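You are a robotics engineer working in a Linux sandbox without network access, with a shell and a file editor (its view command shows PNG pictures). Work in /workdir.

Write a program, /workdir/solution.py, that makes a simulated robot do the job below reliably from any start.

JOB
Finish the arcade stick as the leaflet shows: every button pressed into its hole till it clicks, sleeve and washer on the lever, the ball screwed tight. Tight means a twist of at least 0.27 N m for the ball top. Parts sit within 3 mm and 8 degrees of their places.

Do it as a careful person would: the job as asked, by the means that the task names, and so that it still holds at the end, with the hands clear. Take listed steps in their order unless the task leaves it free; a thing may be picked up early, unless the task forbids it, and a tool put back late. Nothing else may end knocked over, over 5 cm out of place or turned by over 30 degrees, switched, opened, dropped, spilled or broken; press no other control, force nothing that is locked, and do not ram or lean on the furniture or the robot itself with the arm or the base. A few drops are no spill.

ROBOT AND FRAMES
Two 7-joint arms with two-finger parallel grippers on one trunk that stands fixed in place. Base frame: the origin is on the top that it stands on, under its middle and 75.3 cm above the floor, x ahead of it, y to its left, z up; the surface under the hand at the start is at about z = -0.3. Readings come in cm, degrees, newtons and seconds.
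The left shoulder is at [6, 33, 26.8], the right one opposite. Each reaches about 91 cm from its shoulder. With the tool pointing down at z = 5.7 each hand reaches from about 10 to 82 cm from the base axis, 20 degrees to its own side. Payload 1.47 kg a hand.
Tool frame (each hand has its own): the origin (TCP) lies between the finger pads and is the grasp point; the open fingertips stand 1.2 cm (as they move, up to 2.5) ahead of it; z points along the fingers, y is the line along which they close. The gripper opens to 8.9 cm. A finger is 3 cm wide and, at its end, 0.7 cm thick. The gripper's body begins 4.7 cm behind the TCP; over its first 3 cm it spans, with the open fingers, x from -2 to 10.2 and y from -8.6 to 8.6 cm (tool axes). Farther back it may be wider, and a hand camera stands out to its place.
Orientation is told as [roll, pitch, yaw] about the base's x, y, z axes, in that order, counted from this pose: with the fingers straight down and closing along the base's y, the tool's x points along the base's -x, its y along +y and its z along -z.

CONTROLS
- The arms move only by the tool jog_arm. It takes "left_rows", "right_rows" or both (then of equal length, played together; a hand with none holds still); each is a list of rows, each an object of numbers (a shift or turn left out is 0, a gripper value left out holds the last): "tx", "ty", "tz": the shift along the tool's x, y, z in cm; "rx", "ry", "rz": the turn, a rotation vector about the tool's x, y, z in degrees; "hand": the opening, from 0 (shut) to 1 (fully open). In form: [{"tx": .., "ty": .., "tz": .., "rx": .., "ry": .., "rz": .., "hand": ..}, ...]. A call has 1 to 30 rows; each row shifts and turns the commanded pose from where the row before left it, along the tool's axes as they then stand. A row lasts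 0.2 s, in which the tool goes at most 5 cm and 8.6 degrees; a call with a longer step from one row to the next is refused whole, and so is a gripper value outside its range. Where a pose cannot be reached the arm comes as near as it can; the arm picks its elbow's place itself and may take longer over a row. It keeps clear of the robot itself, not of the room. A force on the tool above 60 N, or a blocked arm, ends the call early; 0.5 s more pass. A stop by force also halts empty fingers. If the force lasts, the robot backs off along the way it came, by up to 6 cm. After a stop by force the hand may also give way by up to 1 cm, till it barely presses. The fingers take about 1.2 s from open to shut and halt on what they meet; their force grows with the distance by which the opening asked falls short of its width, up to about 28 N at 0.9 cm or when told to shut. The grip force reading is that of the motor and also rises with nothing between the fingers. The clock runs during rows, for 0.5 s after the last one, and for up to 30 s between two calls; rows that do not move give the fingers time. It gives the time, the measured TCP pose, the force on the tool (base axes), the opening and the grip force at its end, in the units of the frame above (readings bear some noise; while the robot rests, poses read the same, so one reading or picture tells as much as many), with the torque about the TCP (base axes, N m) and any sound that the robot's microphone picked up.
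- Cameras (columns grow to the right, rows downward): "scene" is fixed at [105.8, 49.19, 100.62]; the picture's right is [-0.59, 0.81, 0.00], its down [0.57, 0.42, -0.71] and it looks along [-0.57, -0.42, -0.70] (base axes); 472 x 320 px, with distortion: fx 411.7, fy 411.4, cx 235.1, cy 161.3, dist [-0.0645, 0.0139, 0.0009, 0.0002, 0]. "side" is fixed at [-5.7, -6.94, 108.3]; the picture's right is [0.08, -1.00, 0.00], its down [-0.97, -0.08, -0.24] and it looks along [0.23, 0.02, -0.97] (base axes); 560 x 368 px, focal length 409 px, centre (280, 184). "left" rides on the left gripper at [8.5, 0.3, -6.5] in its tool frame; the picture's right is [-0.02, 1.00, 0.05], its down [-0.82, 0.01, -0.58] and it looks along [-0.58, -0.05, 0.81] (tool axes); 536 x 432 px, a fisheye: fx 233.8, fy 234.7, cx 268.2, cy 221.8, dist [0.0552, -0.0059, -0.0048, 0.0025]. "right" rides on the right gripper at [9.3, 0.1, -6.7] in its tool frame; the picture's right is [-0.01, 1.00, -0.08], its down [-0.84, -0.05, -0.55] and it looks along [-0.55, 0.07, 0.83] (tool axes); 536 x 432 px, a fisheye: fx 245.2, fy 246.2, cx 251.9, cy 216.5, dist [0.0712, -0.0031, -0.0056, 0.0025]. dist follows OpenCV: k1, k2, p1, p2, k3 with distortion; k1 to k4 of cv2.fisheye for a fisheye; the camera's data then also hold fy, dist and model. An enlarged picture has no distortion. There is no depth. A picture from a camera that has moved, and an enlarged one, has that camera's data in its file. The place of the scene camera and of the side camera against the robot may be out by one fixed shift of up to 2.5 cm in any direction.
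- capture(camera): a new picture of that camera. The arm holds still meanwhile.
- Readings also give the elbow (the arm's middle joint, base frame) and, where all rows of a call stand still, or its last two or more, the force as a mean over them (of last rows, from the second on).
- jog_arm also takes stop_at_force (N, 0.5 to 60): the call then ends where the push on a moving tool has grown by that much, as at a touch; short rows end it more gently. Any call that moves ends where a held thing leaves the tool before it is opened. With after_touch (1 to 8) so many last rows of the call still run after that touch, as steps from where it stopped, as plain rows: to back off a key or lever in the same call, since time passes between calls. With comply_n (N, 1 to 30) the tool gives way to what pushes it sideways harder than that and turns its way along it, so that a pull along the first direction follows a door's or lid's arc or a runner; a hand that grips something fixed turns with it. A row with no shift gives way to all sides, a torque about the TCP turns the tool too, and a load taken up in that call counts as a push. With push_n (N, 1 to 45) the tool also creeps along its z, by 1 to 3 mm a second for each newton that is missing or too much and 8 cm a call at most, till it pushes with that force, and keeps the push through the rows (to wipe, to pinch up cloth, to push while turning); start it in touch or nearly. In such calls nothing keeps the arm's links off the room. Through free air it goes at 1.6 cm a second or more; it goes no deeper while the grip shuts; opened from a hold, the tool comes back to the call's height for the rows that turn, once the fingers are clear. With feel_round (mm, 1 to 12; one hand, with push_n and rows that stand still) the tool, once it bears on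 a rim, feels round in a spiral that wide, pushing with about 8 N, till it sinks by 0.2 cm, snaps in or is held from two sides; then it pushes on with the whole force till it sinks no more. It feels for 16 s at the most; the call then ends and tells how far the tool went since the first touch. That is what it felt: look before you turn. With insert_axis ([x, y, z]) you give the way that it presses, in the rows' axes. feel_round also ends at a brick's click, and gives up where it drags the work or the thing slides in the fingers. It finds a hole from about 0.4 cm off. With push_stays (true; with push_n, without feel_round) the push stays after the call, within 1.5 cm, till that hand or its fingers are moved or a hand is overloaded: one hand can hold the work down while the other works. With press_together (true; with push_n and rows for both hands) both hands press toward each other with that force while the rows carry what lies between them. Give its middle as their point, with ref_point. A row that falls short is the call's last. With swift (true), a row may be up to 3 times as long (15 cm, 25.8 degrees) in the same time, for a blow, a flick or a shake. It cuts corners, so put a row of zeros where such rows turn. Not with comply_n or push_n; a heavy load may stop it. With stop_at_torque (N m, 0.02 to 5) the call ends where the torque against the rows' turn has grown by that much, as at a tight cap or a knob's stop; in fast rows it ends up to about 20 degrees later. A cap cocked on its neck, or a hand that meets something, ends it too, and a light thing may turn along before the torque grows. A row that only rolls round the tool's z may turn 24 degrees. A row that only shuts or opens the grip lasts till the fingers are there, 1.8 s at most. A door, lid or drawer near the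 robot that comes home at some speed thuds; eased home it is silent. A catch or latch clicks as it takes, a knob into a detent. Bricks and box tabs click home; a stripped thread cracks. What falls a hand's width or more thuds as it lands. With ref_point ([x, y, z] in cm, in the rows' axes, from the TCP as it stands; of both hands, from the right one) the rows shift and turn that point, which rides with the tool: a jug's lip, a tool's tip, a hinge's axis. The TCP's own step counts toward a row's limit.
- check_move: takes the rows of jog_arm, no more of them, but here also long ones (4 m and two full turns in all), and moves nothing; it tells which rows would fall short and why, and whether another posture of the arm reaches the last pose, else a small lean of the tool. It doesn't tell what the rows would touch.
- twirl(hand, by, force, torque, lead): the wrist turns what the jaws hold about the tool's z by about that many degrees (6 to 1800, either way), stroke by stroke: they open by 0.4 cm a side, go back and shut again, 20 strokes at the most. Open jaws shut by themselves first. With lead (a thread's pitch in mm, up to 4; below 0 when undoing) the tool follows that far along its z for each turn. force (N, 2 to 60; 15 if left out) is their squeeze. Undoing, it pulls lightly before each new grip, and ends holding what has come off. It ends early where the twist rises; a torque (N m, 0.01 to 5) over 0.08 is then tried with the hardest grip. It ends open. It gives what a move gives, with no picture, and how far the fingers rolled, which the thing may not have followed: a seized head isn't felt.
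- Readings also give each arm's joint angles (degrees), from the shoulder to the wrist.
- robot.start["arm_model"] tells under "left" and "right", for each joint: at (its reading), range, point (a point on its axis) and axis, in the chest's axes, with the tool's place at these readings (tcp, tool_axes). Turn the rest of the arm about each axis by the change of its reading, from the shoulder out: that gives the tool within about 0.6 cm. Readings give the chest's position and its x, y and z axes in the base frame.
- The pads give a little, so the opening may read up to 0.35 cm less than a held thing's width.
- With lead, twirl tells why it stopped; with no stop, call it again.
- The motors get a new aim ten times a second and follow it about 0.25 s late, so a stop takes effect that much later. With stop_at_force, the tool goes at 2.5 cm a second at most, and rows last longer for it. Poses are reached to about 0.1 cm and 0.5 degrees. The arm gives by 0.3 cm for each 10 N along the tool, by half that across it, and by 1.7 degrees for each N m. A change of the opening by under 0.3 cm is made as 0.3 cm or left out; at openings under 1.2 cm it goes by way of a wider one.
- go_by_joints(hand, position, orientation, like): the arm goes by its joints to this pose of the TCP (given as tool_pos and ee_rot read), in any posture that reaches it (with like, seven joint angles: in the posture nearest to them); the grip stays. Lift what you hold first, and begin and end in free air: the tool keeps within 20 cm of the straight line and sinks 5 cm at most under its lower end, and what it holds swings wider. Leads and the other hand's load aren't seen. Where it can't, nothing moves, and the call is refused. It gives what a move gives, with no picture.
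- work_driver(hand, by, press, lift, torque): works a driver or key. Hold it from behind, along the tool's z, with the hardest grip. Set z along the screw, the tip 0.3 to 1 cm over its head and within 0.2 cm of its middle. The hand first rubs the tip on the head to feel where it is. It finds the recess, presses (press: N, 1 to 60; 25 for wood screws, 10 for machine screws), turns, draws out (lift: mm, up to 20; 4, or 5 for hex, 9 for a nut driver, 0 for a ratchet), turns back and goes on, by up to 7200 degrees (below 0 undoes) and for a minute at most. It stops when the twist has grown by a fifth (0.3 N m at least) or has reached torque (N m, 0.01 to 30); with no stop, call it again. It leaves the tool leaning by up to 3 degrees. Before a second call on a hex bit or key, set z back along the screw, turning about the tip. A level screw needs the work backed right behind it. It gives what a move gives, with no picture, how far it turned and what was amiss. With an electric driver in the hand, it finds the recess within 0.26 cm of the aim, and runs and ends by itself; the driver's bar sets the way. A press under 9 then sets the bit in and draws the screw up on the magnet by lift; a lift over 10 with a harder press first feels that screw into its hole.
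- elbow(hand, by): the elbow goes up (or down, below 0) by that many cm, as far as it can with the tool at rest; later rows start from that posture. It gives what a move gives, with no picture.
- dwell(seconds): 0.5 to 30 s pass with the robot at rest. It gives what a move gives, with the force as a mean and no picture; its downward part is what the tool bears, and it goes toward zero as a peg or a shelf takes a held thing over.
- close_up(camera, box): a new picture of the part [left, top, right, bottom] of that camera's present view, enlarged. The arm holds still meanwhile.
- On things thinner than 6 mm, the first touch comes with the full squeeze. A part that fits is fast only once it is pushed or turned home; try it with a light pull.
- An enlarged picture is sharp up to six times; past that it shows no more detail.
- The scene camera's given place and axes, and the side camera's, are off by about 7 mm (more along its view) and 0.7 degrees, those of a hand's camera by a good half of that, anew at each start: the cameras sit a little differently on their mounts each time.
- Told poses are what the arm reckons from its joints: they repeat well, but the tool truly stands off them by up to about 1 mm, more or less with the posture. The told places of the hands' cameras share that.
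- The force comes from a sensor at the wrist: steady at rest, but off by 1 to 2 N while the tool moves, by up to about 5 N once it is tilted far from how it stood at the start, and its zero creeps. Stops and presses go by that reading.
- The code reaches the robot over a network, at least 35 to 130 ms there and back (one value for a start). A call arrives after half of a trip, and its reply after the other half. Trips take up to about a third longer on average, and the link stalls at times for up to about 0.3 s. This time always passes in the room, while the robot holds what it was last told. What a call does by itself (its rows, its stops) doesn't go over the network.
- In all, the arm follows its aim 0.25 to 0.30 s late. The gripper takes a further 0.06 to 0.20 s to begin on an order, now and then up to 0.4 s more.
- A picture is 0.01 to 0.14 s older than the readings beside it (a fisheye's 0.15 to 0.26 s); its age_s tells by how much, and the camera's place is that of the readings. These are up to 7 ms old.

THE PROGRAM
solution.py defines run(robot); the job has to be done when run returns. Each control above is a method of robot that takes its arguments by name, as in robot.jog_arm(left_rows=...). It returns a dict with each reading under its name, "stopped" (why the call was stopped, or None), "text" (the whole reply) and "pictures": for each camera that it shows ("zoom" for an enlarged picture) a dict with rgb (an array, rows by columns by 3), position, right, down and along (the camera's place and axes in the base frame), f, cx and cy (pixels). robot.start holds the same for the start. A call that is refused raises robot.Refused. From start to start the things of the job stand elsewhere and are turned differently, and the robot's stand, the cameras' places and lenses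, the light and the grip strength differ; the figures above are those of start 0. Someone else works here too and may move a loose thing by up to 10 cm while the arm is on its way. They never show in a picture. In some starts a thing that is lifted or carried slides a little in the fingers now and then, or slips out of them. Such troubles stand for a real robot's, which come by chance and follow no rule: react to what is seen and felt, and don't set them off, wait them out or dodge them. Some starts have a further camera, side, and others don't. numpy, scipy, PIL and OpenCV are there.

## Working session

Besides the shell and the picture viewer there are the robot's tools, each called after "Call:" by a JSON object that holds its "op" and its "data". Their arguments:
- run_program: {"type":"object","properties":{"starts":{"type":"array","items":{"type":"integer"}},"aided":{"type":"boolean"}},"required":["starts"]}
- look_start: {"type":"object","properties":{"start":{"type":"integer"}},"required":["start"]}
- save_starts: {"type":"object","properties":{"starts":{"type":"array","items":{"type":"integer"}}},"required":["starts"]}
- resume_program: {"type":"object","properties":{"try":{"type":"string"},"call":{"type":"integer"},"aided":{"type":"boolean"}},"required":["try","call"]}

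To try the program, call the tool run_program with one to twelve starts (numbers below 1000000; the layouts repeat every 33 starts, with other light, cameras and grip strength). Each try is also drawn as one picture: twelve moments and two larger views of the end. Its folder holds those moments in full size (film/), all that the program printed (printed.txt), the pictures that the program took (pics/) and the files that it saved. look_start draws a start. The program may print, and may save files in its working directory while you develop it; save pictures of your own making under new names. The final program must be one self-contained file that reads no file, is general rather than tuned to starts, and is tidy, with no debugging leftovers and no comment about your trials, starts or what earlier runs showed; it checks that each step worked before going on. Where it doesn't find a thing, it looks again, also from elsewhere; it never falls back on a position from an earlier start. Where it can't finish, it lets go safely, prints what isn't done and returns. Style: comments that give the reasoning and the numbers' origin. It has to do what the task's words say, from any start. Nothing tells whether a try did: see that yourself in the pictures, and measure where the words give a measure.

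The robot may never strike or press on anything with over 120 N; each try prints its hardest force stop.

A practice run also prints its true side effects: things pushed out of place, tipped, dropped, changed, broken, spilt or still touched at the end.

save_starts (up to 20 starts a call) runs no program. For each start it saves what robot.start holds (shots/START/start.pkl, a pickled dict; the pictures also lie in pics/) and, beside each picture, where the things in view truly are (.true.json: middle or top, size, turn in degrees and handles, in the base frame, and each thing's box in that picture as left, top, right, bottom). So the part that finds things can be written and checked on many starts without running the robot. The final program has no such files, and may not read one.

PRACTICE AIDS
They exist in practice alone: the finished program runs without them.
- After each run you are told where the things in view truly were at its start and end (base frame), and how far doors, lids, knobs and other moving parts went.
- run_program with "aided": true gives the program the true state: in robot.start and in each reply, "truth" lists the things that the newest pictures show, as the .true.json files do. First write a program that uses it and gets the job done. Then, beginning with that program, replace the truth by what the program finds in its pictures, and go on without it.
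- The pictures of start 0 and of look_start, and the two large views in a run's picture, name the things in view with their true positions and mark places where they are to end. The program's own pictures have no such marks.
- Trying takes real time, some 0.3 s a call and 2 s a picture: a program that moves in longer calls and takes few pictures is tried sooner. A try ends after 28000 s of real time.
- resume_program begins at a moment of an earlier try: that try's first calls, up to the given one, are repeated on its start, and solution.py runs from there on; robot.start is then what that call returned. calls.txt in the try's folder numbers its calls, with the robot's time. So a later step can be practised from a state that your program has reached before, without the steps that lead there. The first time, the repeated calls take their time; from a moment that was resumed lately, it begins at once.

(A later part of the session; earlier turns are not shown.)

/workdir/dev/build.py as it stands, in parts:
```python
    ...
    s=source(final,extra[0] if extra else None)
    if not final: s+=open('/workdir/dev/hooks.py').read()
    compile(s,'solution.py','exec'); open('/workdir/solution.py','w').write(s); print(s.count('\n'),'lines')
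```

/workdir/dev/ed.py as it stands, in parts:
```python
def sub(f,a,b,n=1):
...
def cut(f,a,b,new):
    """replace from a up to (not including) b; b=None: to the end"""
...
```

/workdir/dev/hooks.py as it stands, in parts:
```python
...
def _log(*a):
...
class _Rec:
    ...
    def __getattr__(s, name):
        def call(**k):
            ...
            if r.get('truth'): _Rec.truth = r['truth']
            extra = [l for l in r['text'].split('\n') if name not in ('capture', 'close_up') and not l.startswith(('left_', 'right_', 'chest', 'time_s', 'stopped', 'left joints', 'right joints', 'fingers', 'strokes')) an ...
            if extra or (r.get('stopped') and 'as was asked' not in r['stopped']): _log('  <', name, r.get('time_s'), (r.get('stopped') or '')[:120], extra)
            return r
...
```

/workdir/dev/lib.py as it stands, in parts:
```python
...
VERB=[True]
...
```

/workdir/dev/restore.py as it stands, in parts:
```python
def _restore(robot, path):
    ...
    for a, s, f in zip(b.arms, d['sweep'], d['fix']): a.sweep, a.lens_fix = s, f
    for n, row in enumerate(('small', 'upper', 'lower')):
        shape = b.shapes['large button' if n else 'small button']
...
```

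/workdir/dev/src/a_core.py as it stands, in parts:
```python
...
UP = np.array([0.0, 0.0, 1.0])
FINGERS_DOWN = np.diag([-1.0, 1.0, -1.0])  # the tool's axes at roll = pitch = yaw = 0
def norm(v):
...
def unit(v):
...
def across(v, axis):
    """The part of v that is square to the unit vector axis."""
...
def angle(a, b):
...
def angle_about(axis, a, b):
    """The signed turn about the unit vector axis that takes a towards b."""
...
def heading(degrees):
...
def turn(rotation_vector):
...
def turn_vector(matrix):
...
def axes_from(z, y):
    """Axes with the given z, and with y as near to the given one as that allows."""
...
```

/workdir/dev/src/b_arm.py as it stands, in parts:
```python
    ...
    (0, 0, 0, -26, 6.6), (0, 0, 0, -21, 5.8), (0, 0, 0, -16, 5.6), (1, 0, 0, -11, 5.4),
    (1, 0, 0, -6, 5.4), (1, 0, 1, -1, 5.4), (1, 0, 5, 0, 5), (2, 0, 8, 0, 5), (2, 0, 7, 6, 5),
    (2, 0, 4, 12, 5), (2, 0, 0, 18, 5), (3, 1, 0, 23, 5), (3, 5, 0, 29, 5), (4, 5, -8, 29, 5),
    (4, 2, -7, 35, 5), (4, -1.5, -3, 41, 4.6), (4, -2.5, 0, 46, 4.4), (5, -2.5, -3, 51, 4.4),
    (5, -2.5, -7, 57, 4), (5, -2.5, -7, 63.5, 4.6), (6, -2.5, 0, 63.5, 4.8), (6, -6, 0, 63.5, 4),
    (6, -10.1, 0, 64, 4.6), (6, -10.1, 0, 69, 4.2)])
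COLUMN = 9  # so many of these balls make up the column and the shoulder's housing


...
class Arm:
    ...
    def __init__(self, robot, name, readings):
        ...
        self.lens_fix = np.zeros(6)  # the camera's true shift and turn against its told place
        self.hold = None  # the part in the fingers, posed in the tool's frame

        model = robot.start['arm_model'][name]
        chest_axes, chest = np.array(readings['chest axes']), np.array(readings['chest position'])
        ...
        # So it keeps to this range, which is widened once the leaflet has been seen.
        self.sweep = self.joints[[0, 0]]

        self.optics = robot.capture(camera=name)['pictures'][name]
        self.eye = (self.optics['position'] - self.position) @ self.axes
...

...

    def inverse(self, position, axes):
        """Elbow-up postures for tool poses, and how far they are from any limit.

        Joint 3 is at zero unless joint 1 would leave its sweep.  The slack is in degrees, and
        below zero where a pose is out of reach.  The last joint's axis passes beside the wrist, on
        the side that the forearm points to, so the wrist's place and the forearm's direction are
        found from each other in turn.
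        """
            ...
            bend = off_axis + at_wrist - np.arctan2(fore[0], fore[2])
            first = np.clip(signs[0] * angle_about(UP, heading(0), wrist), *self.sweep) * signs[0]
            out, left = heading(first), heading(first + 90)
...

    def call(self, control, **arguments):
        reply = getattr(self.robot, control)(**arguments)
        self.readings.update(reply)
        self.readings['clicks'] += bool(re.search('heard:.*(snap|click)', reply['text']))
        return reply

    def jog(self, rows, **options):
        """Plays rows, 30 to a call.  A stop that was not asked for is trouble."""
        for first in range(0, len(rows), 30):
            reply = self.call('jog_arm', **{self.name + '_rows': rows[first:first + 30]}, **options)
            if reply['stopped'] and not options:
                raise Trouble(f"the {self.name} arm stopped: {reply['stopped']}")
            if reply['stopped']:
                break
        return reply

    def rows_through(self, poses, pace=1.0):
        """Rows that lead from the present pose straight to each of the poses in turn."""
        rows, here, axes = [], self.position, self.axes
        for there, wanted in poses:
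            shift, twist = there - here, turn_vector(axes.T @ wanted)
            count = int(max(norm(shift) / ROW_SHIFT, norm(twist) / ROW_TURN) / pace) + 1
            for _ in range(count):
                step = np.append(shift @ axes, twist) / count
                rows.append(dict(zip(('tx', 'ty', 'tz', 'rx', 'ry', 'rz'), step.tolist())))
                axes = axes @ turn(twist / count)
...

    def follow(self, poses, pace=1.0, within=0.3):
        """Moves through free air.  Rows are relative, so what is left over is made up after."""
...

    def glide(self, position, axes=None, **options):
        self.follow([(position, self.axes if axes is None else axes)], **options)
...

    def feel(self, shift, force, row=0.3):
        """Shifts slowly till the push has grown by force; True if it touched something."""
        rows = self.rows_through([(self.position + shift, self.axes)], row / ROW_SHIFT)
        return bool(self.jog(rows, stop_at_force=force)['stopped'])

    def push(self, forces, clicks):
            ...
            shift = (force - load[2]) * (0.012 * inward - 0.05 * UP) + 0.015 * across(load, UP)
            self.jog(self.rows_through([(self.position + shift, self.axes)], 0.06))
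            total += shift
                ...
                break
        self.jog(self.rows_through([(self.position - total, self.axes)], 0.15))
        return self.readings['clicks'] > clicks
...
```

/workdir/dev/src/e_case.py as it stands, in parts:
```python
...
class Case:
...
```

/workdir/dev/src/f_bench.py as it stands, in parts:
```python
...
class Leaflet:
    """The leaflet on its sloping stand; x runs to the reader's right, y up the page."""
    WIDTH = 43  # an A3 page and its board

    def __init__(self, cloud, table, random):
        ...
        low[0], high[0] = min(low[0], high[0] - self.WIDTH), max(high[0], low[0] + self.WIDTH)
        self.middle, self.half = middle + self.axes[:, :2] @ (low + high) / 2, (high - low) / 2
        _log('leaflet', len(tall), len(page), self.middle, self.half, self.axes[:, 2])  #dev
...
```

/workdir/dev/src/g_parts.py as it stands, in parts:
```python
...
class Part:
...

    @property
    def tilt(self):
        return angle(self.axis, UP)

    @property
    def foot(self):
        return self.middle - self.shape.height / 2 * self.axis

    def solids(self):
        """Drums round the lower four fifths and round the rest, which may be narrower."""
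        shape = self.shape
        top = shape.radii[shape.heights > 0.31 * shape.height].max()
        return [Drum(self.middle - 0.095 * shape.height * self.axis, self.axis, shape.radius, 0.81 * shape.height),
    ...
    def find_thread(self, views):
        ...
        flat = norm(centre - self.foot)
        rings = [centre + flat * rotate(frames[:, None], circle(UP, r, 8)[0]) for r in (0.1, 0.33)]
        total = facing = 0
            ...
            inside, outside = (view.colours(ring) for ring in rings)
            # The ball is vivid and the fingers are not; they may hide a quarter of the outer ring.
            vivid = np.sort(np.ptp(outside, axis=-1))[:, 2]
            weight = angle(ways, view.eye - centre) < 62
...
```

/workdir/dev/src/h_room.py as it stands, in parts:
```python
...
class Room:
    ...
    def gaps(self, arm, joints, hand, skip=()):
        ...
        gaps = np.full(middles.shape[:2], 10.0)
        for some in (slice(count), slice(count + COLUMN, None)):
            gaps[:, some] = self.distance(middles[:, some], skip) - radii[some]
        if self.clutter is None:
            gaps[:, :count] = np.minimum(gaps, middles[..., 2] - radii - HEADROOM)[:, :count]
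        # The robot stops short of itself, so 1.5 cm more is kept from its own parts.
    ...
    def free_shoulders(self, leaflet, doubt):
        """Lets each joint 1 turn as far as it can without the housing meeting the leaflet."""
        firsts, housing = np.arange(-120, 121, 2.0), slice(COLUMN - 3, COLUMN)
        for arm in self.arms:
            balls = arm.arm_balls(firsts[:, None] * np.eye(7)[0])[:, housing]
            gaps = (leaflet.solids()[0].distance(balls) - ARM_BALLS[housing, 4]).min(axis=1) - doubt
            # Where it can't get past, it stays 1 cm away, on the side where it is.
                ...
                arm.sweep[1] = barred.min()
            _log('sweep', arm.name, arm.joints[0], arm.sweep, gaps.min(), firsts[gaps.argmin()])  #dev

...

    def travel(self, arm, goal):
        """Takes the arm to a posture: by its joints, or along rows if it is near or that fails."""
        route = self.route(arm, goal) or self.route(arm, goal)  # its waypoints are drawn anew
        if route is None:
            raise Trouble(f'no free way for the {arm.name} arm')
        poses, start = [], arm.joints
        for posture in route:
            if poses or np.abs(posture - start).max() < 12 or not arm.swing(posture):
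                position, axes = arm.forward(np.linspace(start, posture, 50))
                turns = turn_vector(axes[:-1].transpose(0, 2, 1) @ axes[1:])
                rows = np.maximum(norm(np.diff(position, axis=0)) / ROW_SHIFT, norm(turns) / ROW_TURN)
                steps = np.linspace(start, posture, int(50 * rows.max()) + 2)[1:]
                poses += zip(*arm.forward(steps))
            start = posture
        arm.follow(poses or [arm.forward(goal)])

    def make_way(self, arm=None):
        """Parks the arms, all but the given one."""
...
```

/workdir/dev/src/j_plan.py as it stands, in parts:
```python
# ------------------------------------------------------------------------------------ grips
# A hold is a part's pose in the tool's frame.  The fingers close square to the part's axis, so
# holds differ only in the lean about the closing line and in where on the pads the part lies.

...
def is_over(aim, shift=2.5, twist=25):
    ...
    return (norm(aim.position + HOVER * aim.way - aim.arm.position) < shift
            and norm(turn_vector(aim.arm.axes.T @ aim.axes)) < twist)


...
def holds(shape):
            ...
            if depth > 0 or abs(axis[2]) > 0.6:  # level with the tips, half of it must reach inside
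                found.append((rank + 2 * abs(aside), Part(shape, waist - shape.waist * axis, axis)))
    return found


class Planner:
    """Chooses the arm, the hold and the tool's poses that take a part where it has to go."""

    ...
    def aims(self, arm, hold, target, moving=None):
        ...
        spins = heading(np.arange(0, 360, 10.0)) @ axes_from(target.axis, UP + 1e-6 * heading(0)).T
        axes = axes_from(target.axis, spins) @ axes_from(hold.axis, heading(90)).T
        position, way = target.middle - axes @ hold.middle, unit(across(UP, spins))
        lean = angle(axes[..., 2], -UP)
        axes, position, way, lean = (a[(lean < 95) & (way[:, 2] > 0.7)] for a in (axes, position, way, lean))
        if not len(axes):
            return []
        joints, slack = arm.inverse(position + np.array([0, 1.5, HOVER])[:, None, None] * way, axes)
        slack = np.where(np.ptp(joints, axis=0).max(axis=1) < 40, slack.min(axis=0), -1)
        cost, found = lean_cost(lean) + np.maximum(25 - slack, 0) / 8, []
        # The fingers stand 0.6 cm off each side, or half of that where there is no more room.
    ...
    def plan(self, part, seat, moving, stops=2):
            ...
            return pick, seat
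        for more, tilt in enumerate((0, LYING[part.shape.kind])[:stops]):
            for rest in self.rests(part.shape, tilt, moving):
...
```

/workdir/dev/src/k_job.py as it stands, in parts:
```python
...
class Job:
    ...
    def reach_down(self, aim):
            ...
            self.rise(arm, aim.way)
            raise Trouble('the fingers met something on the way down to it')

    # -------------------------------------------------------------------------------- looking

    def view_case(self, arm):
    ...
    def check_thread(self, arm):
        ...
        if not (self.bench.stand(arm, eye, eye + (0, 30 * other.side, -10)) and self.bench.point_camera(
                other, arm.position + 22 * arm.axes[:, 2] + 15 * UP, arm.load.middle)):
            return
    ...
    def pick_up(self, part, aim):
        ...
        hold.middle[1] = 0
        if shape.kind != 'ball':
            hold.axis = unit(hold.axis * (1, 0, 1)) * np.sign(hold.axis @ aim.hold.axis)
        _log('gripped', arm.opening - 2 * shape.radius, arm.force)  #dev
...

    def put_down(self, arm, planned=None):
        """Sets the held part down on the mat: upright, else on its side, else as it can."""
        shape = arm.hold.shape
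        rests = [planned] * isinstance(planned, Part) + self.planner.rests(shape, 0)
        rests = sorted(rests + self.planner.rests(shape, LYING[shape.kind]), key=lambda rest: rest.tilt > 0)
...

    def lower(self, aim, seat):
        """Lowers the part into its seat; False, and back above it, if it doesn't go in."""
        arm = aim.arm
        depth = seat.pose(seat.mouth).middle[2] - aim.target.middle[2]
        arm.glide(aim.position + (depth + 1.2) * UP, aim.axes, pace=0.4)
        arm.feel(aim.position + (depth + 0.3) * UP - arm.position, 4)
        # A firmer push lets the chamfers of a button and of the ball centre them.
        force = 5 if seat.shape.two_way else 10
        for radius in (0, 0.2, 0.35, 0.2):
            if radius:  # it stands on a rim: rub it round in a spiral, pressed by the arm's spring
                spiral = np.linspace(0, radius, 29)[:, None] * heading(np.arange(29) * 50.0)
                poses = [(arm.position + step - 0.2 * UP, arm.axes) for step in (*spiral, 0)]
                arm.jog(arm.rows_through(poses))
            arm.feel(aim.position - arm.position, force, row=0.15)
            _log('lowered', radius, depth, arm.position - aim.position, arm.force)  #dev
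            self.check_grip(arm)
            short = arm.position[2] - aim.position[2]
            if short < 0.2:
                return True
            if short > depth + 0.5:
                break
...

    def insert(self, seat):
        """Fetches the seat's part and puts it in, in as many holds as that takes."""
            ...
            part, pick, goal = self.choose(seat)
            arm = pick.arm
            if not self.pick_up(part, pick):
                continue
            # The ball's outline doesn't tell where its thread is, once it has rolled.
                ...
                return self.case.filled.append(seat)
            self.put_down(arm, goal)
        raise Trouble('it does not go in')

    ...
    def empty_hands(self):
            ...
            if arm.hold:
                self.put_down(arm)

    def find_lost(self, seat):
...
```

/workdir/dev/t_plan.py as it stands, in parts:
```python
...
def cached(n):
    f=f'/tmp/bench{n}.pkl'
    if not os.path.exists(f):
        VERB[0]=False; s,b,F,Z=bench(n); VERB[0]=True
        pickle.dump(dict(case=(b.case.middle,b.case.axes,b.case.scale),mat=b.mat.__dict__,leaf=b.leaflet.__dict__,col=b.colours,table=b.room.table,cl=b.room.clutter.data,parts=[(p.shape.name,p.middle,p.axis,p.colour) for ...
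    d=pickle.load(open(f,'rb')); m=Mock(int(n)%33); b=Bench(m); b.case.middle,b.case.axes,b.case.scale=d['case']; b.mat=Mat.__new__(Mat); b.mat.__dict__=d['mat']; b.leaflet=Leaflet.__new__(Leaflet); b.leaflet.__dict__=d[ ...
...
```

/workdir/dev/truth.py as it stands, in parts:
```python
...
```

View /workdir/dev/m.png

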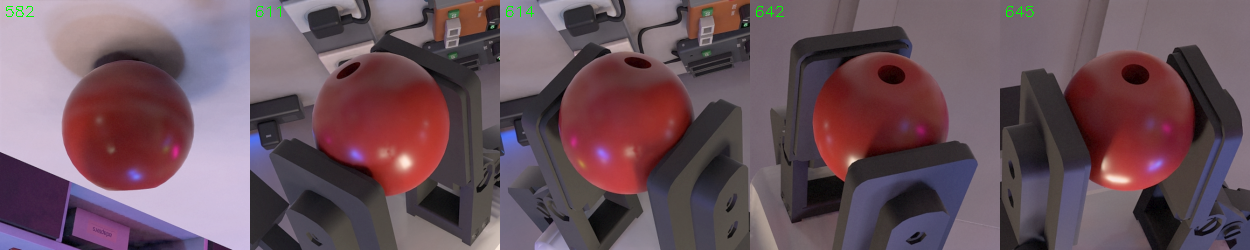

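```bash
cd /workdir/dev; export OMP_NUM_THREADS=1; python3 - <<'E'
from ed import *
sub('g',"circle(UP, r, 8)[0]) for r in (0.1, 0.33)]","circle(UP, r, 16)[0]) for r in (0.1, 0.33)]")
sub('g',"np.sort(np.ptp(outside, axis=-1))[:, 2]","np.sort(np.ptp(outside, axis=-1))[:, 3]")
sub('g',"may hide a quarter of","may hide a fifth of")
sub('k',"22 * arm.axes[:, 2] + 15 * UP","24 * arm.axes[:, 2] + 11 * UP")
# upper arm
sub('b',"""(2, 0, 8, 0, 5), (2, 0, 7, 6, 5),
    (2, 0, 4, 12, 5), (2, 0, 0, 18, 5), (3, 1, 0, 23, 5), (3, 5, 0, 29, 5), (4, 5, -8, 29, 5),
    (4, 2, -7, 35, 5), (4, -1.5, -3, 41, 4.6), (4, -2.5, 0, 46, 4.4), (5, -2.5, -3, 51, 4.4),
    (5, -2.5, -7, 57, 4), (5, -2.5, -7, 63.5, 4.6), (6, -2.5, 0, 63.5, 4.8), (6, -6, 0, 63.5, 4),
    (6, -10.1, 0, 64, 4.6), (6, -10.1, 0, 69, 4.2)])
COLUMN = 9  # so many of these balls make up the column and the shoulder's housing
""","""(2, 0, 8, 0, 5), (2, 0, 7, 5.5, 5.8),
    (2, 0, 5.5, 9, 5.8), (2, 0, 3, 13, 5.7), (2, 0, 0, 18, 5), (3, 1, 0, 23, 5), (3, 5, 0, 29, 5),
    (4, 5, -8, 29, 5), (4, 2, -7, 35, 5), (4, -1.5, -3, 41, 4.6), (4, -2.5, 0, 46, 4.4),
    (5, -2.5, -3, 51, 4.4), (5, -2.5, -7, 57, 4), (5, -2.5, -7, 63.5, 4.6), (6, -2.5, 0, 63.5, 4.8),
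    (6, -6, 0, 63.5, 4), (6, -10.1, 0, 64, 4.6), (6, -10.1, 0, 69, 4.2)])
HOUSING, ROOT = 7, slice(8, 11)  # the balls of the shoulder's housing and of the upper arm's root
""")
sub('h',"slice(count + COLUMN, None)","slice(count + ROOT.start, None)")
sub('h',"""        if self.clutter is None:
            gaps[:, :count] =""","""        gaps[:, count:][:, ROOT] *= 3  # it moves a third as far as the elbow, and needs less margin
        if self.clutter is None:
            gaps[:, :count] =""")
sub('h',"firsts, housing = np.arange(-120, 121, 2.0), slice(COLUMN - 3, COLUMN)","firsts = np.arange(-120, 121, 2.0)")
sub('h',"[:, housing]\n","[:, HOUSING]\n")
sub('h',"gaps = (leaflet.solids()[0].distance(balls) - ARM_BALLS[housing, 4]).min(axis=1) - doubt","gaps = leaflet.solids()[0].distance(balls) - ARM_BALLS[HOUSING, 4] - doubt")
sub('f',"WIDTH = 43  # an A3 page and its board","WIDTH, LENGTH = 43, 31.2  # an A3 page and its board")
sub('f',"        self.middle, self.half = middle +","        high[1] = max(high[1], low[1] + self.LENGTH)  # its top margin is blank too\n        self.middle, self.half = middle +")
cut('h',"    def travel(","    def make_way",'''    def travel(self, arm, goal):
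        """Takes the arm to a posture, by its joints unless that is near."""
        route = self.route(arm, goal) or self.route(arm, goal)  # its waypoints are drawn anew
        if route is None:
            raise Trouble(f'no free way for the {arm.name} arm')
        while route:
            near = np.abs(route[0] - arm.joints).max() < 12
            if near or arm.swing(route[0]):
                posture = route.pop(0)
                if near or not route:
                    arm.glide(*arm.forward(posture))
            else:  # the robot refuses a leg that bends far from the straight line; half bends less
                route.insert(0, (arm.joints + route[0]) / 2)

''')
cut('k',"    def lower(","    def insert(",'''    def lower(self, aim, seat):
        """Lowers the part into its seat; False, and back above it, if it doesn't go in."""
        arm = aim.arm
        depth = seat.pose(seat.mouth).middle[2] - aim.target.middle[2]
        enough = min(0.4 * depth, 0.3)  # heights are known to about 0.15 cm
        arm.glide(aim.position + (depth + 1) * UP, aim.axes, pace=0.4)
        # The touch is light: from about 6 N on, a part tilts in the fingers.
        arm.feel(aim.position - arm.position, 3, row=0.09)
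        _log('lowered 0', depth, arm.position - aim.position, arm.force)  #dev
        for _ in range(3):  # the sleeve and the washer have two rims to pass
            if enough < arm.position[2] - aim.position[2] < depth + 0.5:
                arm.jog(REST, push_n=3, feel_round=5, insert_axis=(-UP @ arm.axes).tolist())
                _log('lowered 0.5', depth, arm.position - aim.position, arm.force)  #dev
        self.check_grip(arm)
        if arm.position[2] - aim.position[2] <= enough:
            return True
        arm.glide(aim.position + HOVER * UP, pace=0.3, within=1)
        return False

''')
E
python3 t_thread.py 58 88 | sed 's/[0-9]*:0.00 0\/[0-9]* | //g'; python3 t_parts.py 88 | head -1; grep -n "radius\b" src/j_plan.py src/k_job.py src/h_room.py | cut -c1-170
```

```text
58 | 647:0.57 109/111 | 650:0.49 129/131 | 726:0.54 108/110 | 729:0.48 81/81 | 794:0.62 128/129 | 823:0.55 85/84
88 | 614:0.02 0/45 | 642:0.52 56/58 | 645:0.54 59/60
88 time 24 [('calibrated', 0.97), ('mat', 0.43), ('plan', 0.46), ('plan', 0.25), ('plan', 0.8), ('thread', 0.41)] 15 clutter 30710
src/j_plan.py:40:            waist = np.array([aside, 0, fingertip(2 * shape.radius) - depth])
src/j_plan.py:66:        for extra, opening in enumerate(2 * hold.shape.radius + np.array([1.2, 0.6]) if hold.shape else [0]):
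src/j_plan.py:113:        merits[:, free < shape.radius + 1.5] = -np.inf
src/k_job.py:133:        if arm.opening < 2 * arm.hold.shape.radius - 0.65:
src/k_job.py:225:        arm.set_opening(2 * shape.radius - 1)
src/k_job.py:231:        _log('gripped', arm.opening - 2 * shape.radius, arm.force)  #dev
src/k_job.py:308:                arm.set_opening(2 * seat.shape.radius + 0.5)
src/k_job.py:395:            arm.set_opening(2 * seat.shape.radius + 1.2)
src/h_room.py:16:    def __init__(self, middle, axis, radius, height):
src/h_room.py:17:        self.middle, self.axis, self.half = np.array(middle), axis, np.array([radius, height / 2])
src/h_room.py:86:        for some, middle, radius in others + own:
src/h_room.py:87:            apart = norm(middles[:, some] - middle) - radii[some] - radius - 1.5
```

```bash
cd /workdir/dev; export OMP_NUM_THREADS=1; python3 - <<'E'
from ed import *
cut('h',"        while route:","    def make_way",'''        for posture in route:
            if posture is not route[-1] or np.abs(posture - arm.joints).max() > 12:
                arm.swing(posture)
        arm.glide(*arm.forward(goal))

''')
cut('b',"    def follow(","    def feel(",'''    def glide(self, position, axes=None, pace=1.0, within=0.3):
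        """Moves straight through free air.  Rows are relative, so what is left over is made up."""
        axes = self.axes if axes is None else axes
        for _ in range(3):
            self.jog(self.rows(position - self.position, pace, turn_vector(self.axes.T @ axes)) + REST)
            miss = norm(self.position - position)
            if miss > 3 or (miss < within and norm(turn_vector(axes.T @ self.axes)) < 1):
                break
        if miss > within:
            raise Trouble(f'the {self.name} hand fell {miss:.1f} cm short of its aim')

    def swing(self, joints, splits=3):
        """Goes by the joints to a posture."""
        position, axes = self.forward(joints)
        told = Rotation.from_matrix(axes @ FINGERS_DOWN).as_euler('xyz', degrees=True)
        try:
            stop = self.call('go_by_joints', hand=self.name, position=position.tolist(),
                             orientation=told.tolist(), like=joints.tolist())
            if stop:
                raise Trouble(f'the {self.name} arm stopped: {stop}')
        except self.robot.Refused:  # the way bends too far from a straight line; a half bends less
            for posture in ((self.joints + joints) / 2, joints):
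                if splits:
                    self.swing(posture, splits - 1)
                else:
                    self.glide(*self.forward(posture))

''')
cut('b',"    def call(","    def glide(",'''    def call(self, control, **arguments):
        """Works a control; gives the reason why it stopped, if it did."""
        reply = getattr(self.robot, control)(**arguments)
        self.readings.update(reply)
        self.readings['clicks'] += bool(re.search('heard:.*(snap|click)', reply['text']))
        return reply['stopped']

    def jog(self, rows, **options):
        """Plays rows, 30 to a call; True if they were stopped.  Unasked for, that is trouble."""
        for first in range(0, len(rows), 30):
            stop = self.call('jog_arm', **{self.name + '_rows': rows[first:first + 30]}, **options)
            if stop and not options:
                raise Trouble(f'the {self.name} arm stopped: {stop}')
            if stop:
                return True
        return False

    def rows(self, shift, pace, twist=np.zeros(3)):
        """Rows for a straight shift, with an even turn about the tool's axes."""
        count = int(max(norm(shift) / ROW_SHIFT, norm(twist) / ROW_TURN) / pace) + 1
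        steps = [np.append(shift @ self.axes @ turn(twist * row / count), twist) / count
                 for row in range(count)]
        return [dict(zip(('tx', 'ty', 'tz', 'rx', 'ry', 'rz'), step.tolist())) for step in steps]

''')
sub('b',"""        rows = self.rows_through([(self.position + shift, self.axes)], row / ROW_SHIFT)
        return bool(self.jog(rows, stop_at_force=force)['stopped'])""","""        return self.jog(self.rows(shift, row / ROW_SHIFT), stop_at_force=force)""")
sub('b',"self.rows_through([(self.position + shift, self.axes)], 0.06)","self.rows(shift, 0.06)")
sub('b',"self.rows_through([(self.position - total, self.axes)], 0.15)","self.rows(-total, 0.15)")
sub('b',"posed in the tool's frame\n","posed in the tool's frame\n        self.rest = None  # where that part is to be put down if it can't be fitted, if planned\n")
# by its ends
sub('g',"    def solids(self):\n        \"\"\"Drums","""    @property
    def by_ends(self):
        \"\"\"Of a hold: whether the fingers close along the part's axis.\"\"\"
        return abs(self.axis[1]) > 0.9

    @property
    def width(self):
        \"\"\"Of a hold: how far it keeps the fingers apart.\"\"\"
        return self.shape.height if self.by_ends else 2 * self.shape.radius

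    def solids(self):
        \"\"\"Drums""")
sub('j',"The fingers close square to the part's axis, so\n# holds differ only in the lean about the closing line and in where on the pads the part lies.","The fingers close square to the part's axis, or\n# along it.  Holds differ in the lean about the closing line and in where on the pads the part lies.")
sub('j',"waist - shape.waist * axis, axis)))\n","""waist - shape.waist * axis, axis)))
    if shape.kind in ('button', 'sleeve'):  # by its ends, if it has rolled into a gap or to a wall
        for end, aside, depth in itertools.product((90, -90), (0, 0.9, -0.9), (0.6, 0.3)):
            middle = np.array([aside, 0, fingertip(shape.height) - depth])
            found.append((8 + 2 * abs(aside) - 4 * depth, Part(shape, middle, heading(end))))
""")
sub('j',"""@ axes_from(hold.axis, heading(90)).T
        position, way = target.middle - axes @ hold.middle, unit(across(UP, spins))
        lean = angle(axes[..., 2], -UP)
        axes, position, way, lean = (a[(lean < 95) & (way[:, 2] > 0.7)] for a in (axes, position, way, lean))
        if not len(axes):
            return []
""","""@ axes_along(hold.axis).T
        axes = axes[(angle(axes[..., 2], -UP) < 95) & (np.abs(axes[:, 2, 1]) < 0.71)]
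        if not len(axes):
            return []
        position, way = target.middle - axes @ hold.middle, unit(across(UP, axes[..., 1]))
""")
sub('j',"lean_cost(lean) + np.maximum","lean_cost(angle(axes[..., 2], -UP)) + np.maximum")
sub('j',"2 * hold.shape.radius + np.array","hold.width + np.array")
sub('j',"""        for more, tilt in enumerate((0, LYING""","""        if part.shape.kind == 'washer':  # flat on the mat, it is too thin to be pinched up again
            return None
        for more, tilt in enumerate((0, LYING""")
sub('k',"2 * arm.hold.shape.radius - 0.65","arm.hold.width - 0.65")
sub('k',"arm.set_opening(2 * shape.radius - 1)","arm.set_opening(aim.hold.width - 1)")
sub('k',"""        if shape.kind != 'ball':
            hold.axis =""","""        if aim.hold.by_ends:
            hold.axis = aim.hold.axis
        elif shape.kind != 'ball':
            hold.axis =""")
sub('k',"arm.opening - 2 * shape.radius","arm.opening - hold.width")
sub('k',"def put_down(self, arm, planned=None):","def put_down(self, arm):")
sub('k',"[planned] * isinstance(planned, Part)","[arm.rest] * isinstance(arm.rest, Part)")
sub('k',"            self.put_down(arm, goal)\n","            self.put_down(arm)\n")
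sub('k',"            arm = pick.arm\n","            arm = pick.arm\n            arm.rest = part if seat.shape.kind == 'washer' else goal  # it goes back on its peg\n")
E
grep -n "rows_through\|follow(\|\['stopped'\]" src/*.py; python3 - <<'E'
from lib import *
o=[]
for i in range(33):
    s,T=load(i); w=[t for t in T if 'washer' in t['name']]; c=[t for t in T if 'case' in t['name']][0]
    if not w: o.append((i,'?')); continue
    d=[[round(float(norm(np.array(t['centre'][:2])-(6,y)))) for t in (w[0],c)] for y in (33,-33)]; o.append((i,min(d,key=max)))
print(o)
E
```

```text
src/b_arm.py:195:        return reply['stopped']
src/k_job.py:355:            stop = arm.call('twirl', hand=arm.name, by=720, torque=TIGHT, lead=1.0)['stopped']
[(0, [39, 40]), (1, [21, 40]), (2, [40, 58]), (3, [38, 55]), (4, [39, 56]), (5, [40, 57]), (6, [42, 59]), (7, [48, 63]), (8, [53, 37]), (9, [38, 50]), (10, [53, 33]), (11, [40, 54]), (12, [38, 54]), (13, [19, 36]), (14, [57, 38]), (15, [39, 57]), (16, [38, 32]), (17, [36, 53]), (18, [39, 56]), (19, [41, 54]), (20, [42, 60]), (21, [36, 54]), (22, [39, 56]), (23, [37, 53]), (24, [29, 46]), (25, [35, 51]), (26, [55, 38]), (27, [34, 48]), (28, [20, 40]), (29, [39, 55]), (30, [36, 51]), (31, [26, 46]), (32, [33, 47])]
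```

```bash
cd /workdir/dev; export OMP_NUM_THREADS=1; python3 - <<'E'
from ed import *
sub('k',"lead=1.0)['stopped']","lead=1.0)")
E
rm -f /tmp/bench*.pkl; (python3 t_plan.py 110 58 57 | grep -v sweep | cut -c1-170 > /tmp/a.txt &) ; python3 t_plan.py 74 34 77 | grep -v sweep | cut -c1-170; sleep 45; cat /tmp/a.txt
```

```text
Traceback (most recent call last):
  File "/workdir/dev/t_plan.py", line 16, in <module>
    b=cached(n); P=Planner(b); print('start',n)
  File "/workdir/dev/t_plan.py", line 6, in cached
    VERB[0]=False; s,b,F,Z=bench(n); VERB[0]=True
                           ~~~~~^^^
  File "/workdir/dev/t_parts.py", line 9, in bench
    s,b,F,Z=survey_views(n); b.go_round=lambda *a,**k: []; b.understand(list(zip(F[::2],F[1::2])),Z); return s,b,F,Z
            ~~~~~~~~~~~~^^^
  File "/workdir/dev/t_parts.py", line 6, in survey_views
    while not b.case.search(F[k:k+1],F[k].eye,(50,50)): k+=1
                                     ~^^^
IndexError: list index out of range
```

```bash
cd /workdir/dev; export OMP_NUM_THREADS=1; sleep 100; cat /tmp/a.txt; python3 - <<'E'
from ed import *
sub('t_plan.py',"    f=f'/tmp/bench{n}.pkl'\n","    f=f'/tmp/bench{n}.pkl'\n    st=glob.glob(f'/workdir/runs/*_start{n}/state*.pkl')\n    if st and not os.path.exists(f): f=min(st,key=lambda p:(-int(p.split('/')[3][:3]),int(p.split('state')[1][:-4])))\n")
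E
python3 t_plan.py 74 34 77 | grep -v sweep | cut -c1-170
```

```text
start 110
   6 [72. 13.  1.] 0 left lam 8 [0. 0. 2.] cost 1.8 0.9 lean 8 -> seat 1.9s
   11 [72. -6.  1.] 0 right lam 8 [0. 0. 2.] cost 0.7 3.4 lean 8 -> seat 3.8s
   ball [75. 22.  1.] 0 left lam 15 [-0.7   0.    1.88] cost 4.7 1.6 lean 15 -> (array([ 52., -18.,   2.]), 0) 6.5s
start 58
   1 [48. -8.  2.] 0 left lam 0 [0. 0. 2.] cost 1.9 1.1 lean 0 -> seat 3.8s
   3 [71. 39.  1.] 0 left lam 38 [0. 0. 2.] cost 8.1 5.1 lean 38 -> (array([ 50., -13.,   2.]), 0) 5.7s
   7 [75. -0.  1.] 0 right lam 15 [0.   0.   1.99] cost 1.8 3.8 lean 15 -> seat 1.1s
   9 [ 75. -13.   1.] 0 right lam 8 [0.   0.   1.64] cost 1.0 2.7 lean 8 -> seat 1.1s
   ball NONE [78.29 28.67  1.48] 0 4.8s
start 57
start 74
   2 [46. 13.  1.] 83 right lam 68 [0. 0. 2.] cost 2.0 16.3 lean 16 -> (array([56., -2.,  2.]), 0) 8.3s
   3 [ 31. -35.   2.] 0 right lam 0 [0. 0. 2.] cost 6.9 0.1 lean 0 -> seat 2.9s
   9 [ 32. -61.   1.] 83 right lam 90 [0.7  0.   1.64] cost 5.9 0.8 lean 12 -> (array([56., -4.,  2.]), 84) 13.9s
   10 [ 15. -39.   1.] 0 right lam 30 [0.   0.   1.99] cost 6.1 5.6 lean 30 -> seat 4.6s
   11 [ 15. -49.   1.] 22 right lam 0 [0.   0.   1.99] cost 4.3 1.7 lean 22 -> seat 8.5s
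start 34
   0 [74.  6.  2.] 0 left lam 8 [0.   0.   1.65] cost 1.1 2.0 lean 8 -> seat 0.4s
   7 [ 51. -10.   1.] 83 left lam 60 [0.   0.   1.64] cost 2.7 10.6 lean 23 -> (array([55.,  1.,  2.]), 0) 6.3s
   8 [80. 16.  1.] 0 left lam 15 [0.   0.   1.99] cost 2.1 1.9 lean 15 -> seat 1.3s
   10 [16. 40.  1.] 0 left lam 30 [0.   0.   1.99] cost 5.5 5.4 lean 30 -> seat 2.6s
   sleeve [27. 38.  2.] 0 left lam 8 [0.   0.   2.05] cost 3.0 1.0 lean 8 -> seat 1.4s
   washer [25. 42.  2.] 0 left lam 8 [0.   0.   1.84] cost 2.9 1.3 lean 8 -> seat 0.8s
start 77
   11 [72. -6.  1.] 0 right lam 8 [0. 0. 2.] cost 0.7 3.4 lean 8 -> seat 2.5s
```

```bash
cd /workdir/dev; export OMP_NUM_THREADS=1; tail -n +12 /tmp/a.txt; pgrep -f t_plan; python3 - <<'E'
from t_plan import *
b=cached(58); P=Planner(b); a=b.arms[0]; p=[p for p in b.parts if p.shape.kind=='ball'][0]
print(b.leaflet.middle,b.leaflet.half)
for lean in (0,15,30,45,60):
    R=turn([0,-lean,0])@FINGERS_DOWN; q,s=a.inverse(p.middle-R[:,2]*1.9,R); L=a.arm_balls(q)
    print(lean,q.round(),s.round(),(b.leaflet.solids()[0].distance(L)-ARM_BALLS[:,4])[7:13],(b.room.clutter.query(L)[0]-ARM_BALLS[:,4])[7:13],b.room.clutter.data[b.room.clutter.query(L[8])[1]])
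E
```

```text
sweep left -11.6 [-12.0, 120.0] -2.41 -46.0
sweep right 36.6 [-120.0, 120.0] 6.51 -38.0
[24.53  4.95 13.44] [21.65 15.6 ]
0 [   3.   75.    0.   29.   -0.   75. -177.] -6.0 [ 3.04 -2.56 -3.34  0.23  6.49 10.38] [11.47  8.51  8.22  9.4  13.12 15.49] [17.5 25.5 15.5]
15 [   4.   53.   -0.   75.   -2.   37. -175.] -0.0 [ 3.07 -0.56 -0.07  2.88  8.61 12.5 ] [11.49 10.66 11.65 13.88 18.3  21.26] [17.5 25.5 15.5]
30 [   3.   48.   -0.   94.  -10.    9. -168.] -3.0 [ 2.98 -0.12  0.69  3.68  9.36 13.21] [11.42 11.12 12.39 14.86 19.47 22.58] [17.5 25.5 15.5]
45 [ -1.  52.   0.  78.   5.   5. 174.] -1.0 [ 2.48 -0.85  0.01  3.32  9.2  13.1 ] [11.06 10.48 11.66 14.11 18.73 21.75] [17.5 25.5 15.5]
60 [   4.   48.    0.   92. -171.   20.   -7.] 4.0 [ 3.08 -0.07  0.67  3.6   9.26 13.1 ] [11.5  11.14 12.38 14.81 19.38 22.48] [17.5 25.5 15.5]
```

```bash
cd /workdir/dev; export OMP_NUM_THREADS=1; python3 - <<'E'
from ed import *
sub('b',"def inverse(self, position, axes):","def inverse(self, position, axes, swivel=0):")
sub('b',"""        Joint 3 is at zero unless joint 1 would leave its sweep.  The slack is in degrees, and
        below zero where a pose is out of reach.  The last joint's axis passes beside the wrist, on
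        the side that the forearm points to, so the wrist's place and the forearm's direction are
        found from each other in turn.""","""        Joint 1 points at the wrist, or swivel degrees inwards of it, as far as its sweep allows;
        joint 3 makes up the rest.  The slack is in degrees, and below zero where a pose is out of
        reach.  The last joint's axis passes beside the wrist, on the side that the forearm points
        to, so the wrist's place and the forearm's direction are found from each other in turn.""")
sub('b',"first = np.clip(signs[0] * angle_about(UP, heading(0), wrist), *self.sweep) * signs[0]","first = signs[0] * angle_about(UP, heading(0), wrist) + swivel\n            first = signs[0] * np.clip(first, *self.sweep)")
sub('b',"        self.sweep = self.joints[[0, 0]]\n","        self.sweep = self.joints[[0, 0]]\n        self.swivels = [0]  # the elbow's places that are worth trying; see inverse\n")
sub('h',"            _log('sweep'","""            # On a far reach the upper arm sinks onto a near leaflet, unless the housing turns back.
            arm.swivels = [0, 28] if gaps.min() < 5 else [0]
            _log('sweep'""")
sub('j',"        position, way = target.middle","        swivel, axes = np.repeat(arm.swivels, len(axes)), np.vstack([axes] * len(arm.swivels))\n        position, way = target.middle")
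sub('j',"* way, axes)","* way, axes, swivel)")
sub('j',"np.maximum(25 - slack, 0) / 8, []","np.maximum(25 - slack, 0) / 8 + swivel / 28, []")
sub('j',"aim.axes)) < twist)","aim.axes)) < twist\n            and abs(aim.joints[0] - aim.arm.joints[0]) < 15)")
sub('restore.py',"    for n, row in","    b.room.free_shoulders(b.leaflet, 0)\n    for n, row in")
E
(python3 t_plan.py 57 | grep -v sweep | cut -c1-170 > /tmp/a.txt 2>&1 &) ; python3 t_plan.py 110 58 | grep -v sweep | cut -c1-170; cat /tmp/a.txt
```

```text
start 110
   6 [72. 13.  1.] 0 left lam 8 [0. 0. 2.] cost 1.8 0.9 lean 8 -> seat 2.5s
   9 [40.  8.  2.] 0 right lam 0 [0. 0. 2.] cost 0.9 1.4 lean 0 -> seat 5.0s
   11 [72. -6.  1.] 0 right lam 8 [0. 0. 2.] cost 0.7 3.4 lean 8 -> seat 3.2s
   ball [75. 22.  1.] 0 left lam 15 [0.   0.   1.88] cost 2.6 1.6 lean 15 -> (array([ 52., -18.,   2.]), 0) 8.3s
start 58
   1 [48. -8.  2.] 0 left lam 0 [0. 0. 2.] cost 1.9 1.1 lean 0 -> seat 5.6s
   3 [71. 39.  1.] 0 left lam 8 [0.   0.   1.65] cost 1.7 1.6 lean 8 -> seat 2.7s
   7 [75. -0.  1.] 0 right lam 15 [0.   0.   1.99] cost 1.8 3.8 lean 15 -> seat 1.2s
   9 [ 75. -13.   1.] 0 right lam 8 [0.   0.   1.64] cost 1.0 2.7 lean 8 -> seat 1.1s
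   ball [78. 29.  1.] 0 left lam 23 [0.   0.   1.87] cost 6.4 2.6 lean 23 -> (array([ 49., -17.,   2.]), 0) 6.6s
start 57Traceback (most recent call last):
  File "/workdir/dev/t_plan.py", line 21, in <module>
    c=[p for p in b.parts if p.shape is s.shape]; p=max(c,key=lambda p:0 if s.colour is None else p.colour@s.colour); t=time.time(); r=P.plan(p,s,p)
                                                    ~~~^^^^^^^^^^^^^^^^^^^^^^^^^^^^^^^^^^^^^^^^^^^^^^^^^^^^^^^^^^^^^
ValueError: max() iterable argument is empty
```

```bash
cd /workdir/dev; export OMP_NUM_THREADS=1; python3 - <<'E'
from t_plan import *
VERB[0]=False
b=cached(90); P=Planner(b); sh=b.shapes['sleeve']
b.room.things=[t for t in b.room.things if not isinstance(t,Part)]
print(b.mat.axes[:,0],b.room.table)
for h in (95,80):
    p=Part(sh,np.array([33.5,-.5,b.room.table+sh.radius]),heading(h)); b.room.add(p); print(b.mat.inset(p.middle),b.leaflet.solids()[0].distance(p.middle))
    s=Seat('sleeve',b.case,sh,LEVER); t=time.time(); r=P.plan(p,s,p); b.room.things.remove(p)
    print(h,r and (r[0].arm.name,r[0].cost,r[0].hold.middle,r[0].hold.axis,r[0].axes[:,2],r[1].middle,r[1].tilt),time.time()-t)
E
```

```text
[-0.17  0.98  0.  ] -0.9752621481679471
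-1.2961853644755745 0.9859495853910565
95 None 21.120794773101807
-1.2961853644755745 0.9859495853910565
80 None 21.49317169189453
```

```bash
cd /workdir/dev; export OMP_NUM_THREADS=1; python3 - <<'E'
from ed import *
sub('j',"(0, 0.9, -0.9), (0.6, 0.3)):","(0, 1.1, -1.1), (0.6, 0.3, 0, -0.2)):")
E
python3 - <<'E'
from t_plan import *
VERB[0]=False
b=cached(90); P=Planner(b); sh=b.shapes['sleeve']
b.room.things=[t for t in b.room.things if not isinstance(t,Part)]
for h in (100,90):
    p=Part(sh,np.array([33.5,-.5,b.room.table+sh.radius]),heading(h)); b.room.add(p)
    for c,hd in holds(sh):
        if hd.by_ends and hd.axis[1]>0:
            for a in b.arms:
                r=P.picks(a,hd,p,p)
                if r: r=min(r,key=lambda r:r.cost); print(h,a.name,hd.middle,round(r.cost,1),r.axes[:,2],r.axes[:,0])
    b.room.things.remove(p)
a=b.arms[1]
for lean in (0,5,10,15):
    R=turn([0,0,10])@turn([0,-lean,0])@turn([0,0,180])@FINGERS_DOWN; H=a.hand_balls(sh.height+.6); pos=p.middle-R@(-1.1,0,2.45+.2); g=b.room.distance(pos+H[:,:3]@R.T)-H[:,3]; q,s=a.inverse(pos,R)
    print(lean,g[:FINGERS].min(),g[FINGERS:].min(),H[FINGERS+g[FINGERS:].argmin()],s,b.room.gaps(a,q[None],H,b.arms)[1])
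E
```

```text
0 -0.17860420605127658 0.8288007283693448 [ 0.   -2.4  -2.45  1.3 ] 15.897934572453714 [4.99]
5 -0.1654607498372074 0.710279247805017 [ 0.   -2.4  -2.45  1.3 ] 10.156886150524592 [3.41]
10 -0.19498314030370256 0.22505237701699565 [ -4.2   0.  -11.    2. ] 5.391529868864183 [2.37]
15 -0.03096148780196195 -0.8482376558069937 [-4.2  0.  -9.5  2. ] 2.5225940276158934 [0.91]
```

```bash
cd /workdir/dev; export OMP_NUM_THREADS=1; python3 - <<'E'
from ed import *
sub('j',"(0.6, 0.3, 0, -0.2)):","(0.6, 0.2, -0.2, -0.35, -0.5)):")
sub('j',"8 + 2 * abs(aside) - 4 * depth","12 + abs(aside) - 10 * depth")
E
python3 - <<'E'
from t_plan import *
VERB[0]=False
b=cached(90); P=Planner(b); sh=b.shapes['sleeve']
b.room.things=[t for t in b.room.things if not isinstance(t,Part)]
p=Part(sh,np.array([33.5,-.5,b.room.table+sh.radius]),heading(100)); print(b.mat.middle[2]-b.room.table); c=b.room.clutter.data; print(c[norm(c-p.middle)<5])
b.room.clutter=cKDTree(c[norm((c-p.middle)[:,:2])>5])
for h in (100,90):
    p=Part(sh,np.array([33.5,-.5,b.room.table+sh.radius]),heading(h)); b.room.add(p)
    for c,hd in holds(sh):
        if hd.by_ends and hd.axis[1]>0:
            for a in b.arms:
                r=P.picks(a,hd,p,p)
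                if r: r=min(r,key=lambda r:r.cost); print(h,a.name,hd.middle,round(c+r.cost,1),r.axes[:,2],r.axes[:,0])
    s=Seat('sleeve',b.case,sh,LEVER); t=time.time(); r=P.plan(p,s,p); b.room.things.remove(p)
    print(h,r and (r[0].arm.name,r[0].cost,r[0].hold.middle,r[0].hold.axis,r[0].axes[:,2],r[1].middle,r[1].tilt),time.time()-t)
E
```

```text
0.9343531547223938
[[32.5  2.   2.5]
 [32.5  2.5  2.5]
 [32.5  3.   2.5]
 [33.  -0.5  2. ]
 [33.   2.   2. ]
 [33.   2.5  2.5]
 [33.   2.5  3. ]
 [33.   3.   2. ]
 [33.   3.   2.5]
 [33.   3.   3. ]
 [33.   3.5  1.5]
 [33.   3.5  2. ]
 [33.   3.5  2.5]
 [33.   4.   1.5]
 [33.5 -2.   2. ]
 [33.5 -1.   2. ]
 [33.5 -0.5  2. ]
 [33.5  0.5  1.5]
 [33.5  0.5  2. ]
 [33.5  2.5  2.5]
 [33.5  3.   2. ]
 [33.5  3.   2.5]
 [33.5  3.5  2. ]
 [34.  -2.5  1.5]
 [34.  -2.   2. ]
 [34.  -1.5  2. ]
 [34.   3.   2.5]
 [34.5 -1.5  2. ]
 [35.  -0.5  2. ]
 [35.5  1.5  2. ]
 [35.5  3.   2. ]
 [36.   0.5  2. ]
 [36.   0.5  2.5]
 [36.   1.   2. ]
 [36.   1.   2.5]
 [36.   1.5  2. ]
 [36.   1.5  2.5]
 [36.   2.   2. ]
 [36.   2.   2.5]
 [36.   2.5  2. ]
 [36.   2.5  2.5]
 [36.   3.   2. ]
 [36.5  0.   2.5]
 [36.5  0.   3. ]
 [36.5  0.5  2. ]
 [36.5  0.5  3. ]
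 [32.5  2.   1. ]
 [32.5  2.5  1. ]
 [32.5  3.   1. ]
 [32.5  3.5  1. ]
 [32.5  3.5  1.5]
 [32.5  3.5  2. ]
 [32.5  4.   1. ]
 [32.5  4.   1.5]
 [33.  -0.5  0.5]
 [33.   2.   0.5]
 [33.   2.5  1. ]
 [33.   2.5  1.5]
 [33.   3.   0.5]
 [33.   3.   1. ]
 [33.   3.   1.5]
 [33.   3.5  0. ]
 [33.   3.5  0.5]
 [33.   3.5  1. ]
 [33.   3.5  1.5]
 [33.   4.   0. ]
 [33.   4.   0.5]
 [33.   4.   1. ]
 [33.   4.   1.5]
 [33.5 -2.   0.5]
 [33.5 -1.   0.5]
 [33.5 -0.5  0.5]
 [33.5  0.5  0. ]
 [33.5  0.5  0.5]
 [33.5  2.5  1. ]
 [33.5  3.   0.5]
 [33.5  3.   1. ]
 [33.5  3.5  0.5]
 [33.5  4.   0.5]
 [34.  -2.5  0. ]
 [34.  -2.   0.5]
 [34.  -1.5  0.5]
 [34.   3.   1. ]
 [34.5 -1.5  0.5]
 [35.  -0.5  0.5]
 [35.   4.   0.5]
 [35.5  1.5  0.5]
 [35.5  3.   0.5]
 [35.5  3.5  0.5]
 [35.5  3.5  1. ]
 [36.   0.5  0.5]
 [36.   0.5  1. ]
 [36.   1.   0.5]
 [36.   1.   1. ]
 [36.   1.5  0.5]
 [36.   1.5  1. ]
 [36.   2.   0.5]
 [36.   2.   1. ]
 [36.   2.5  0.5]
 [36.   2.5  1. ]
 [36.   3.   0.5]
 [36.   3.   1. ]
 [36.   3.   1.5]
 [36.   3.5  0.5]
 [36.   3.5  1. ]
 [36.5  0.   1. ]
 [36.5  0.   1.5]
 [36.5  0.5  0.5]
 [36.5  0.5  1.5]
 [32.5  2.  -0.5]
 [32.5  2.5 -0.5]
 [32.5  3.  -0.5]
 [32.5  3.5 -0.5]
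 [32.5  3.5  0. ]
 [32.5  3.5  0.5]
 [32.5  4.  -0.5]
 [32.5  4.   0. ]
 [33.   2.5 -0.5]
 [33.   2.5  0. ]
 [33.   3.  -0.5]
 [33.   3.   0. ]
 [33.   3.5 -0.5]
 [33.   3.5  0. ]
 [33.   4.  -0.5]
 [33.   4.   0. ]
 [33.5  2.5 -0.5]
 [33.5  3.  -0.5]
 [34.   3.  -0.5]
 [35.5  3.5 -0.5]
 [35.5  4.  -0.5]
 [36.   0.5 -0.5]
 [36.   1.  -0.5]
 [36.   1.5 -0.5]
 [36.   2.  -0.5]
 [36.   2.5 -0.5]
 [36.   3.  -0.5]
 [36.   3.   0. ]
 [36.   3.5 -0.5]
 [36.5  0.  -0.5]
 [36.5  0.   0. ]
 [36.5  0.5  0. ]]
100 left [-1.1   0.    2.65] 25.4 [-0.63 -0.11 -0.77] [-0.75 -0.13  0.64]
100 right [-1.1   0.    2.65] 26.4 [-0.63 -0.11 -0.77] [-0.75 -0.13  0.64]
100 left [-1.1  0.   2.8] 26.1 [-0.63 -0.11 -0.77] [-0.75 -0.13  0.64]
100 right [-1.1  0.   2.8] 27.1 [-0.63 -0.11 -0.77] [-0.75 -0.13  0.64]
100 left [-1.1   0.    2.95] 21.0 [-0. -0. -1.] [ 0.98  0.17 -0.  ]
100 right [-1.1   0.    2.95] 21.0 [-0. -0. -1.] [ 0.98  0.17 -0.  ]
100 ('left', np.float64(2.880066459830237), array([-1.1 ,  0.  ,  2.95]), array([0., 1., 0.]), array([-0., -0., -1.]), array([ 44.44, -13.06,   0.56]), np.float64(90.0)) 29.5370512008667
90 left [-1.1   0.    2.95] 20.6 [-0.  0. -1.] [ 1. -0. -0.]
90 right [-1.1   0.    2.95] 20.7 [-0.  0. -1.] [ 1. -0. -0.]
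90 ('left', np.float64(2.5468108604866737), array([-1.1 ,  0.  ,  2.95]), array([ 0., -1.,  0.]), array([-0.,  0., -1.]), array([ 44.44, -13.06,   0.56]), np.float64(90.0)) 28.764615535736084
```

```bash
cd /workdir/dev; export OMP_NUM_THREADS=1; python3 - <<'E'
from ed import *
sub('k',"""            raise Trouble('the fingers met something on the way down to it')
""","""            raise Trouble('the fingers met something on the way down to it')
        if aim.hold.by_ends:  # it lies in a tight spot, so the fingers take what depth there is
            arm.feel(-0.6 * aim.way, 3, row=0.09)
""")
sub('hooks.py',"'fingers', 'strokes'))","'fingers', 'strokes', 'hardest', 'stops so far', 'the left tool went', 'the right tool went'))")
sub('hooks.py',"'as was asked' not in r['stopped'])","'as was asked' not in r['stopped'] and 'it sank' not in r['stopped'])")
E
cat > sumlog.sh <<'E'
#!/bin/bash
for n in "$@"; do d=$(ls -d /workdir/runs/*_start$n | tail -1); echo "== $n ($((n%33))) done $(grep -c DONE $d/log.txt) clicks $(grep -c 'press True' $d/log.txt) felt $(grep -c 'lowered 0.5' $d/log.txt)"; grep -E 'TROUBLE|  <|real|NO PLAN|REPLAN|SLID|PUT|Error|File|REFUSED|CLOSER|SHOWN|press False|\] twirl' $d/log.txt | grep -v '< twirl.*rose to the torque' | sed 's/the twist at the wrist rose to the torque asked for/TIGHT/' | cut -c1-${W:-140} | head -${N:-22}; done
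E
python3 build.py
```

```text
2239 lines
```

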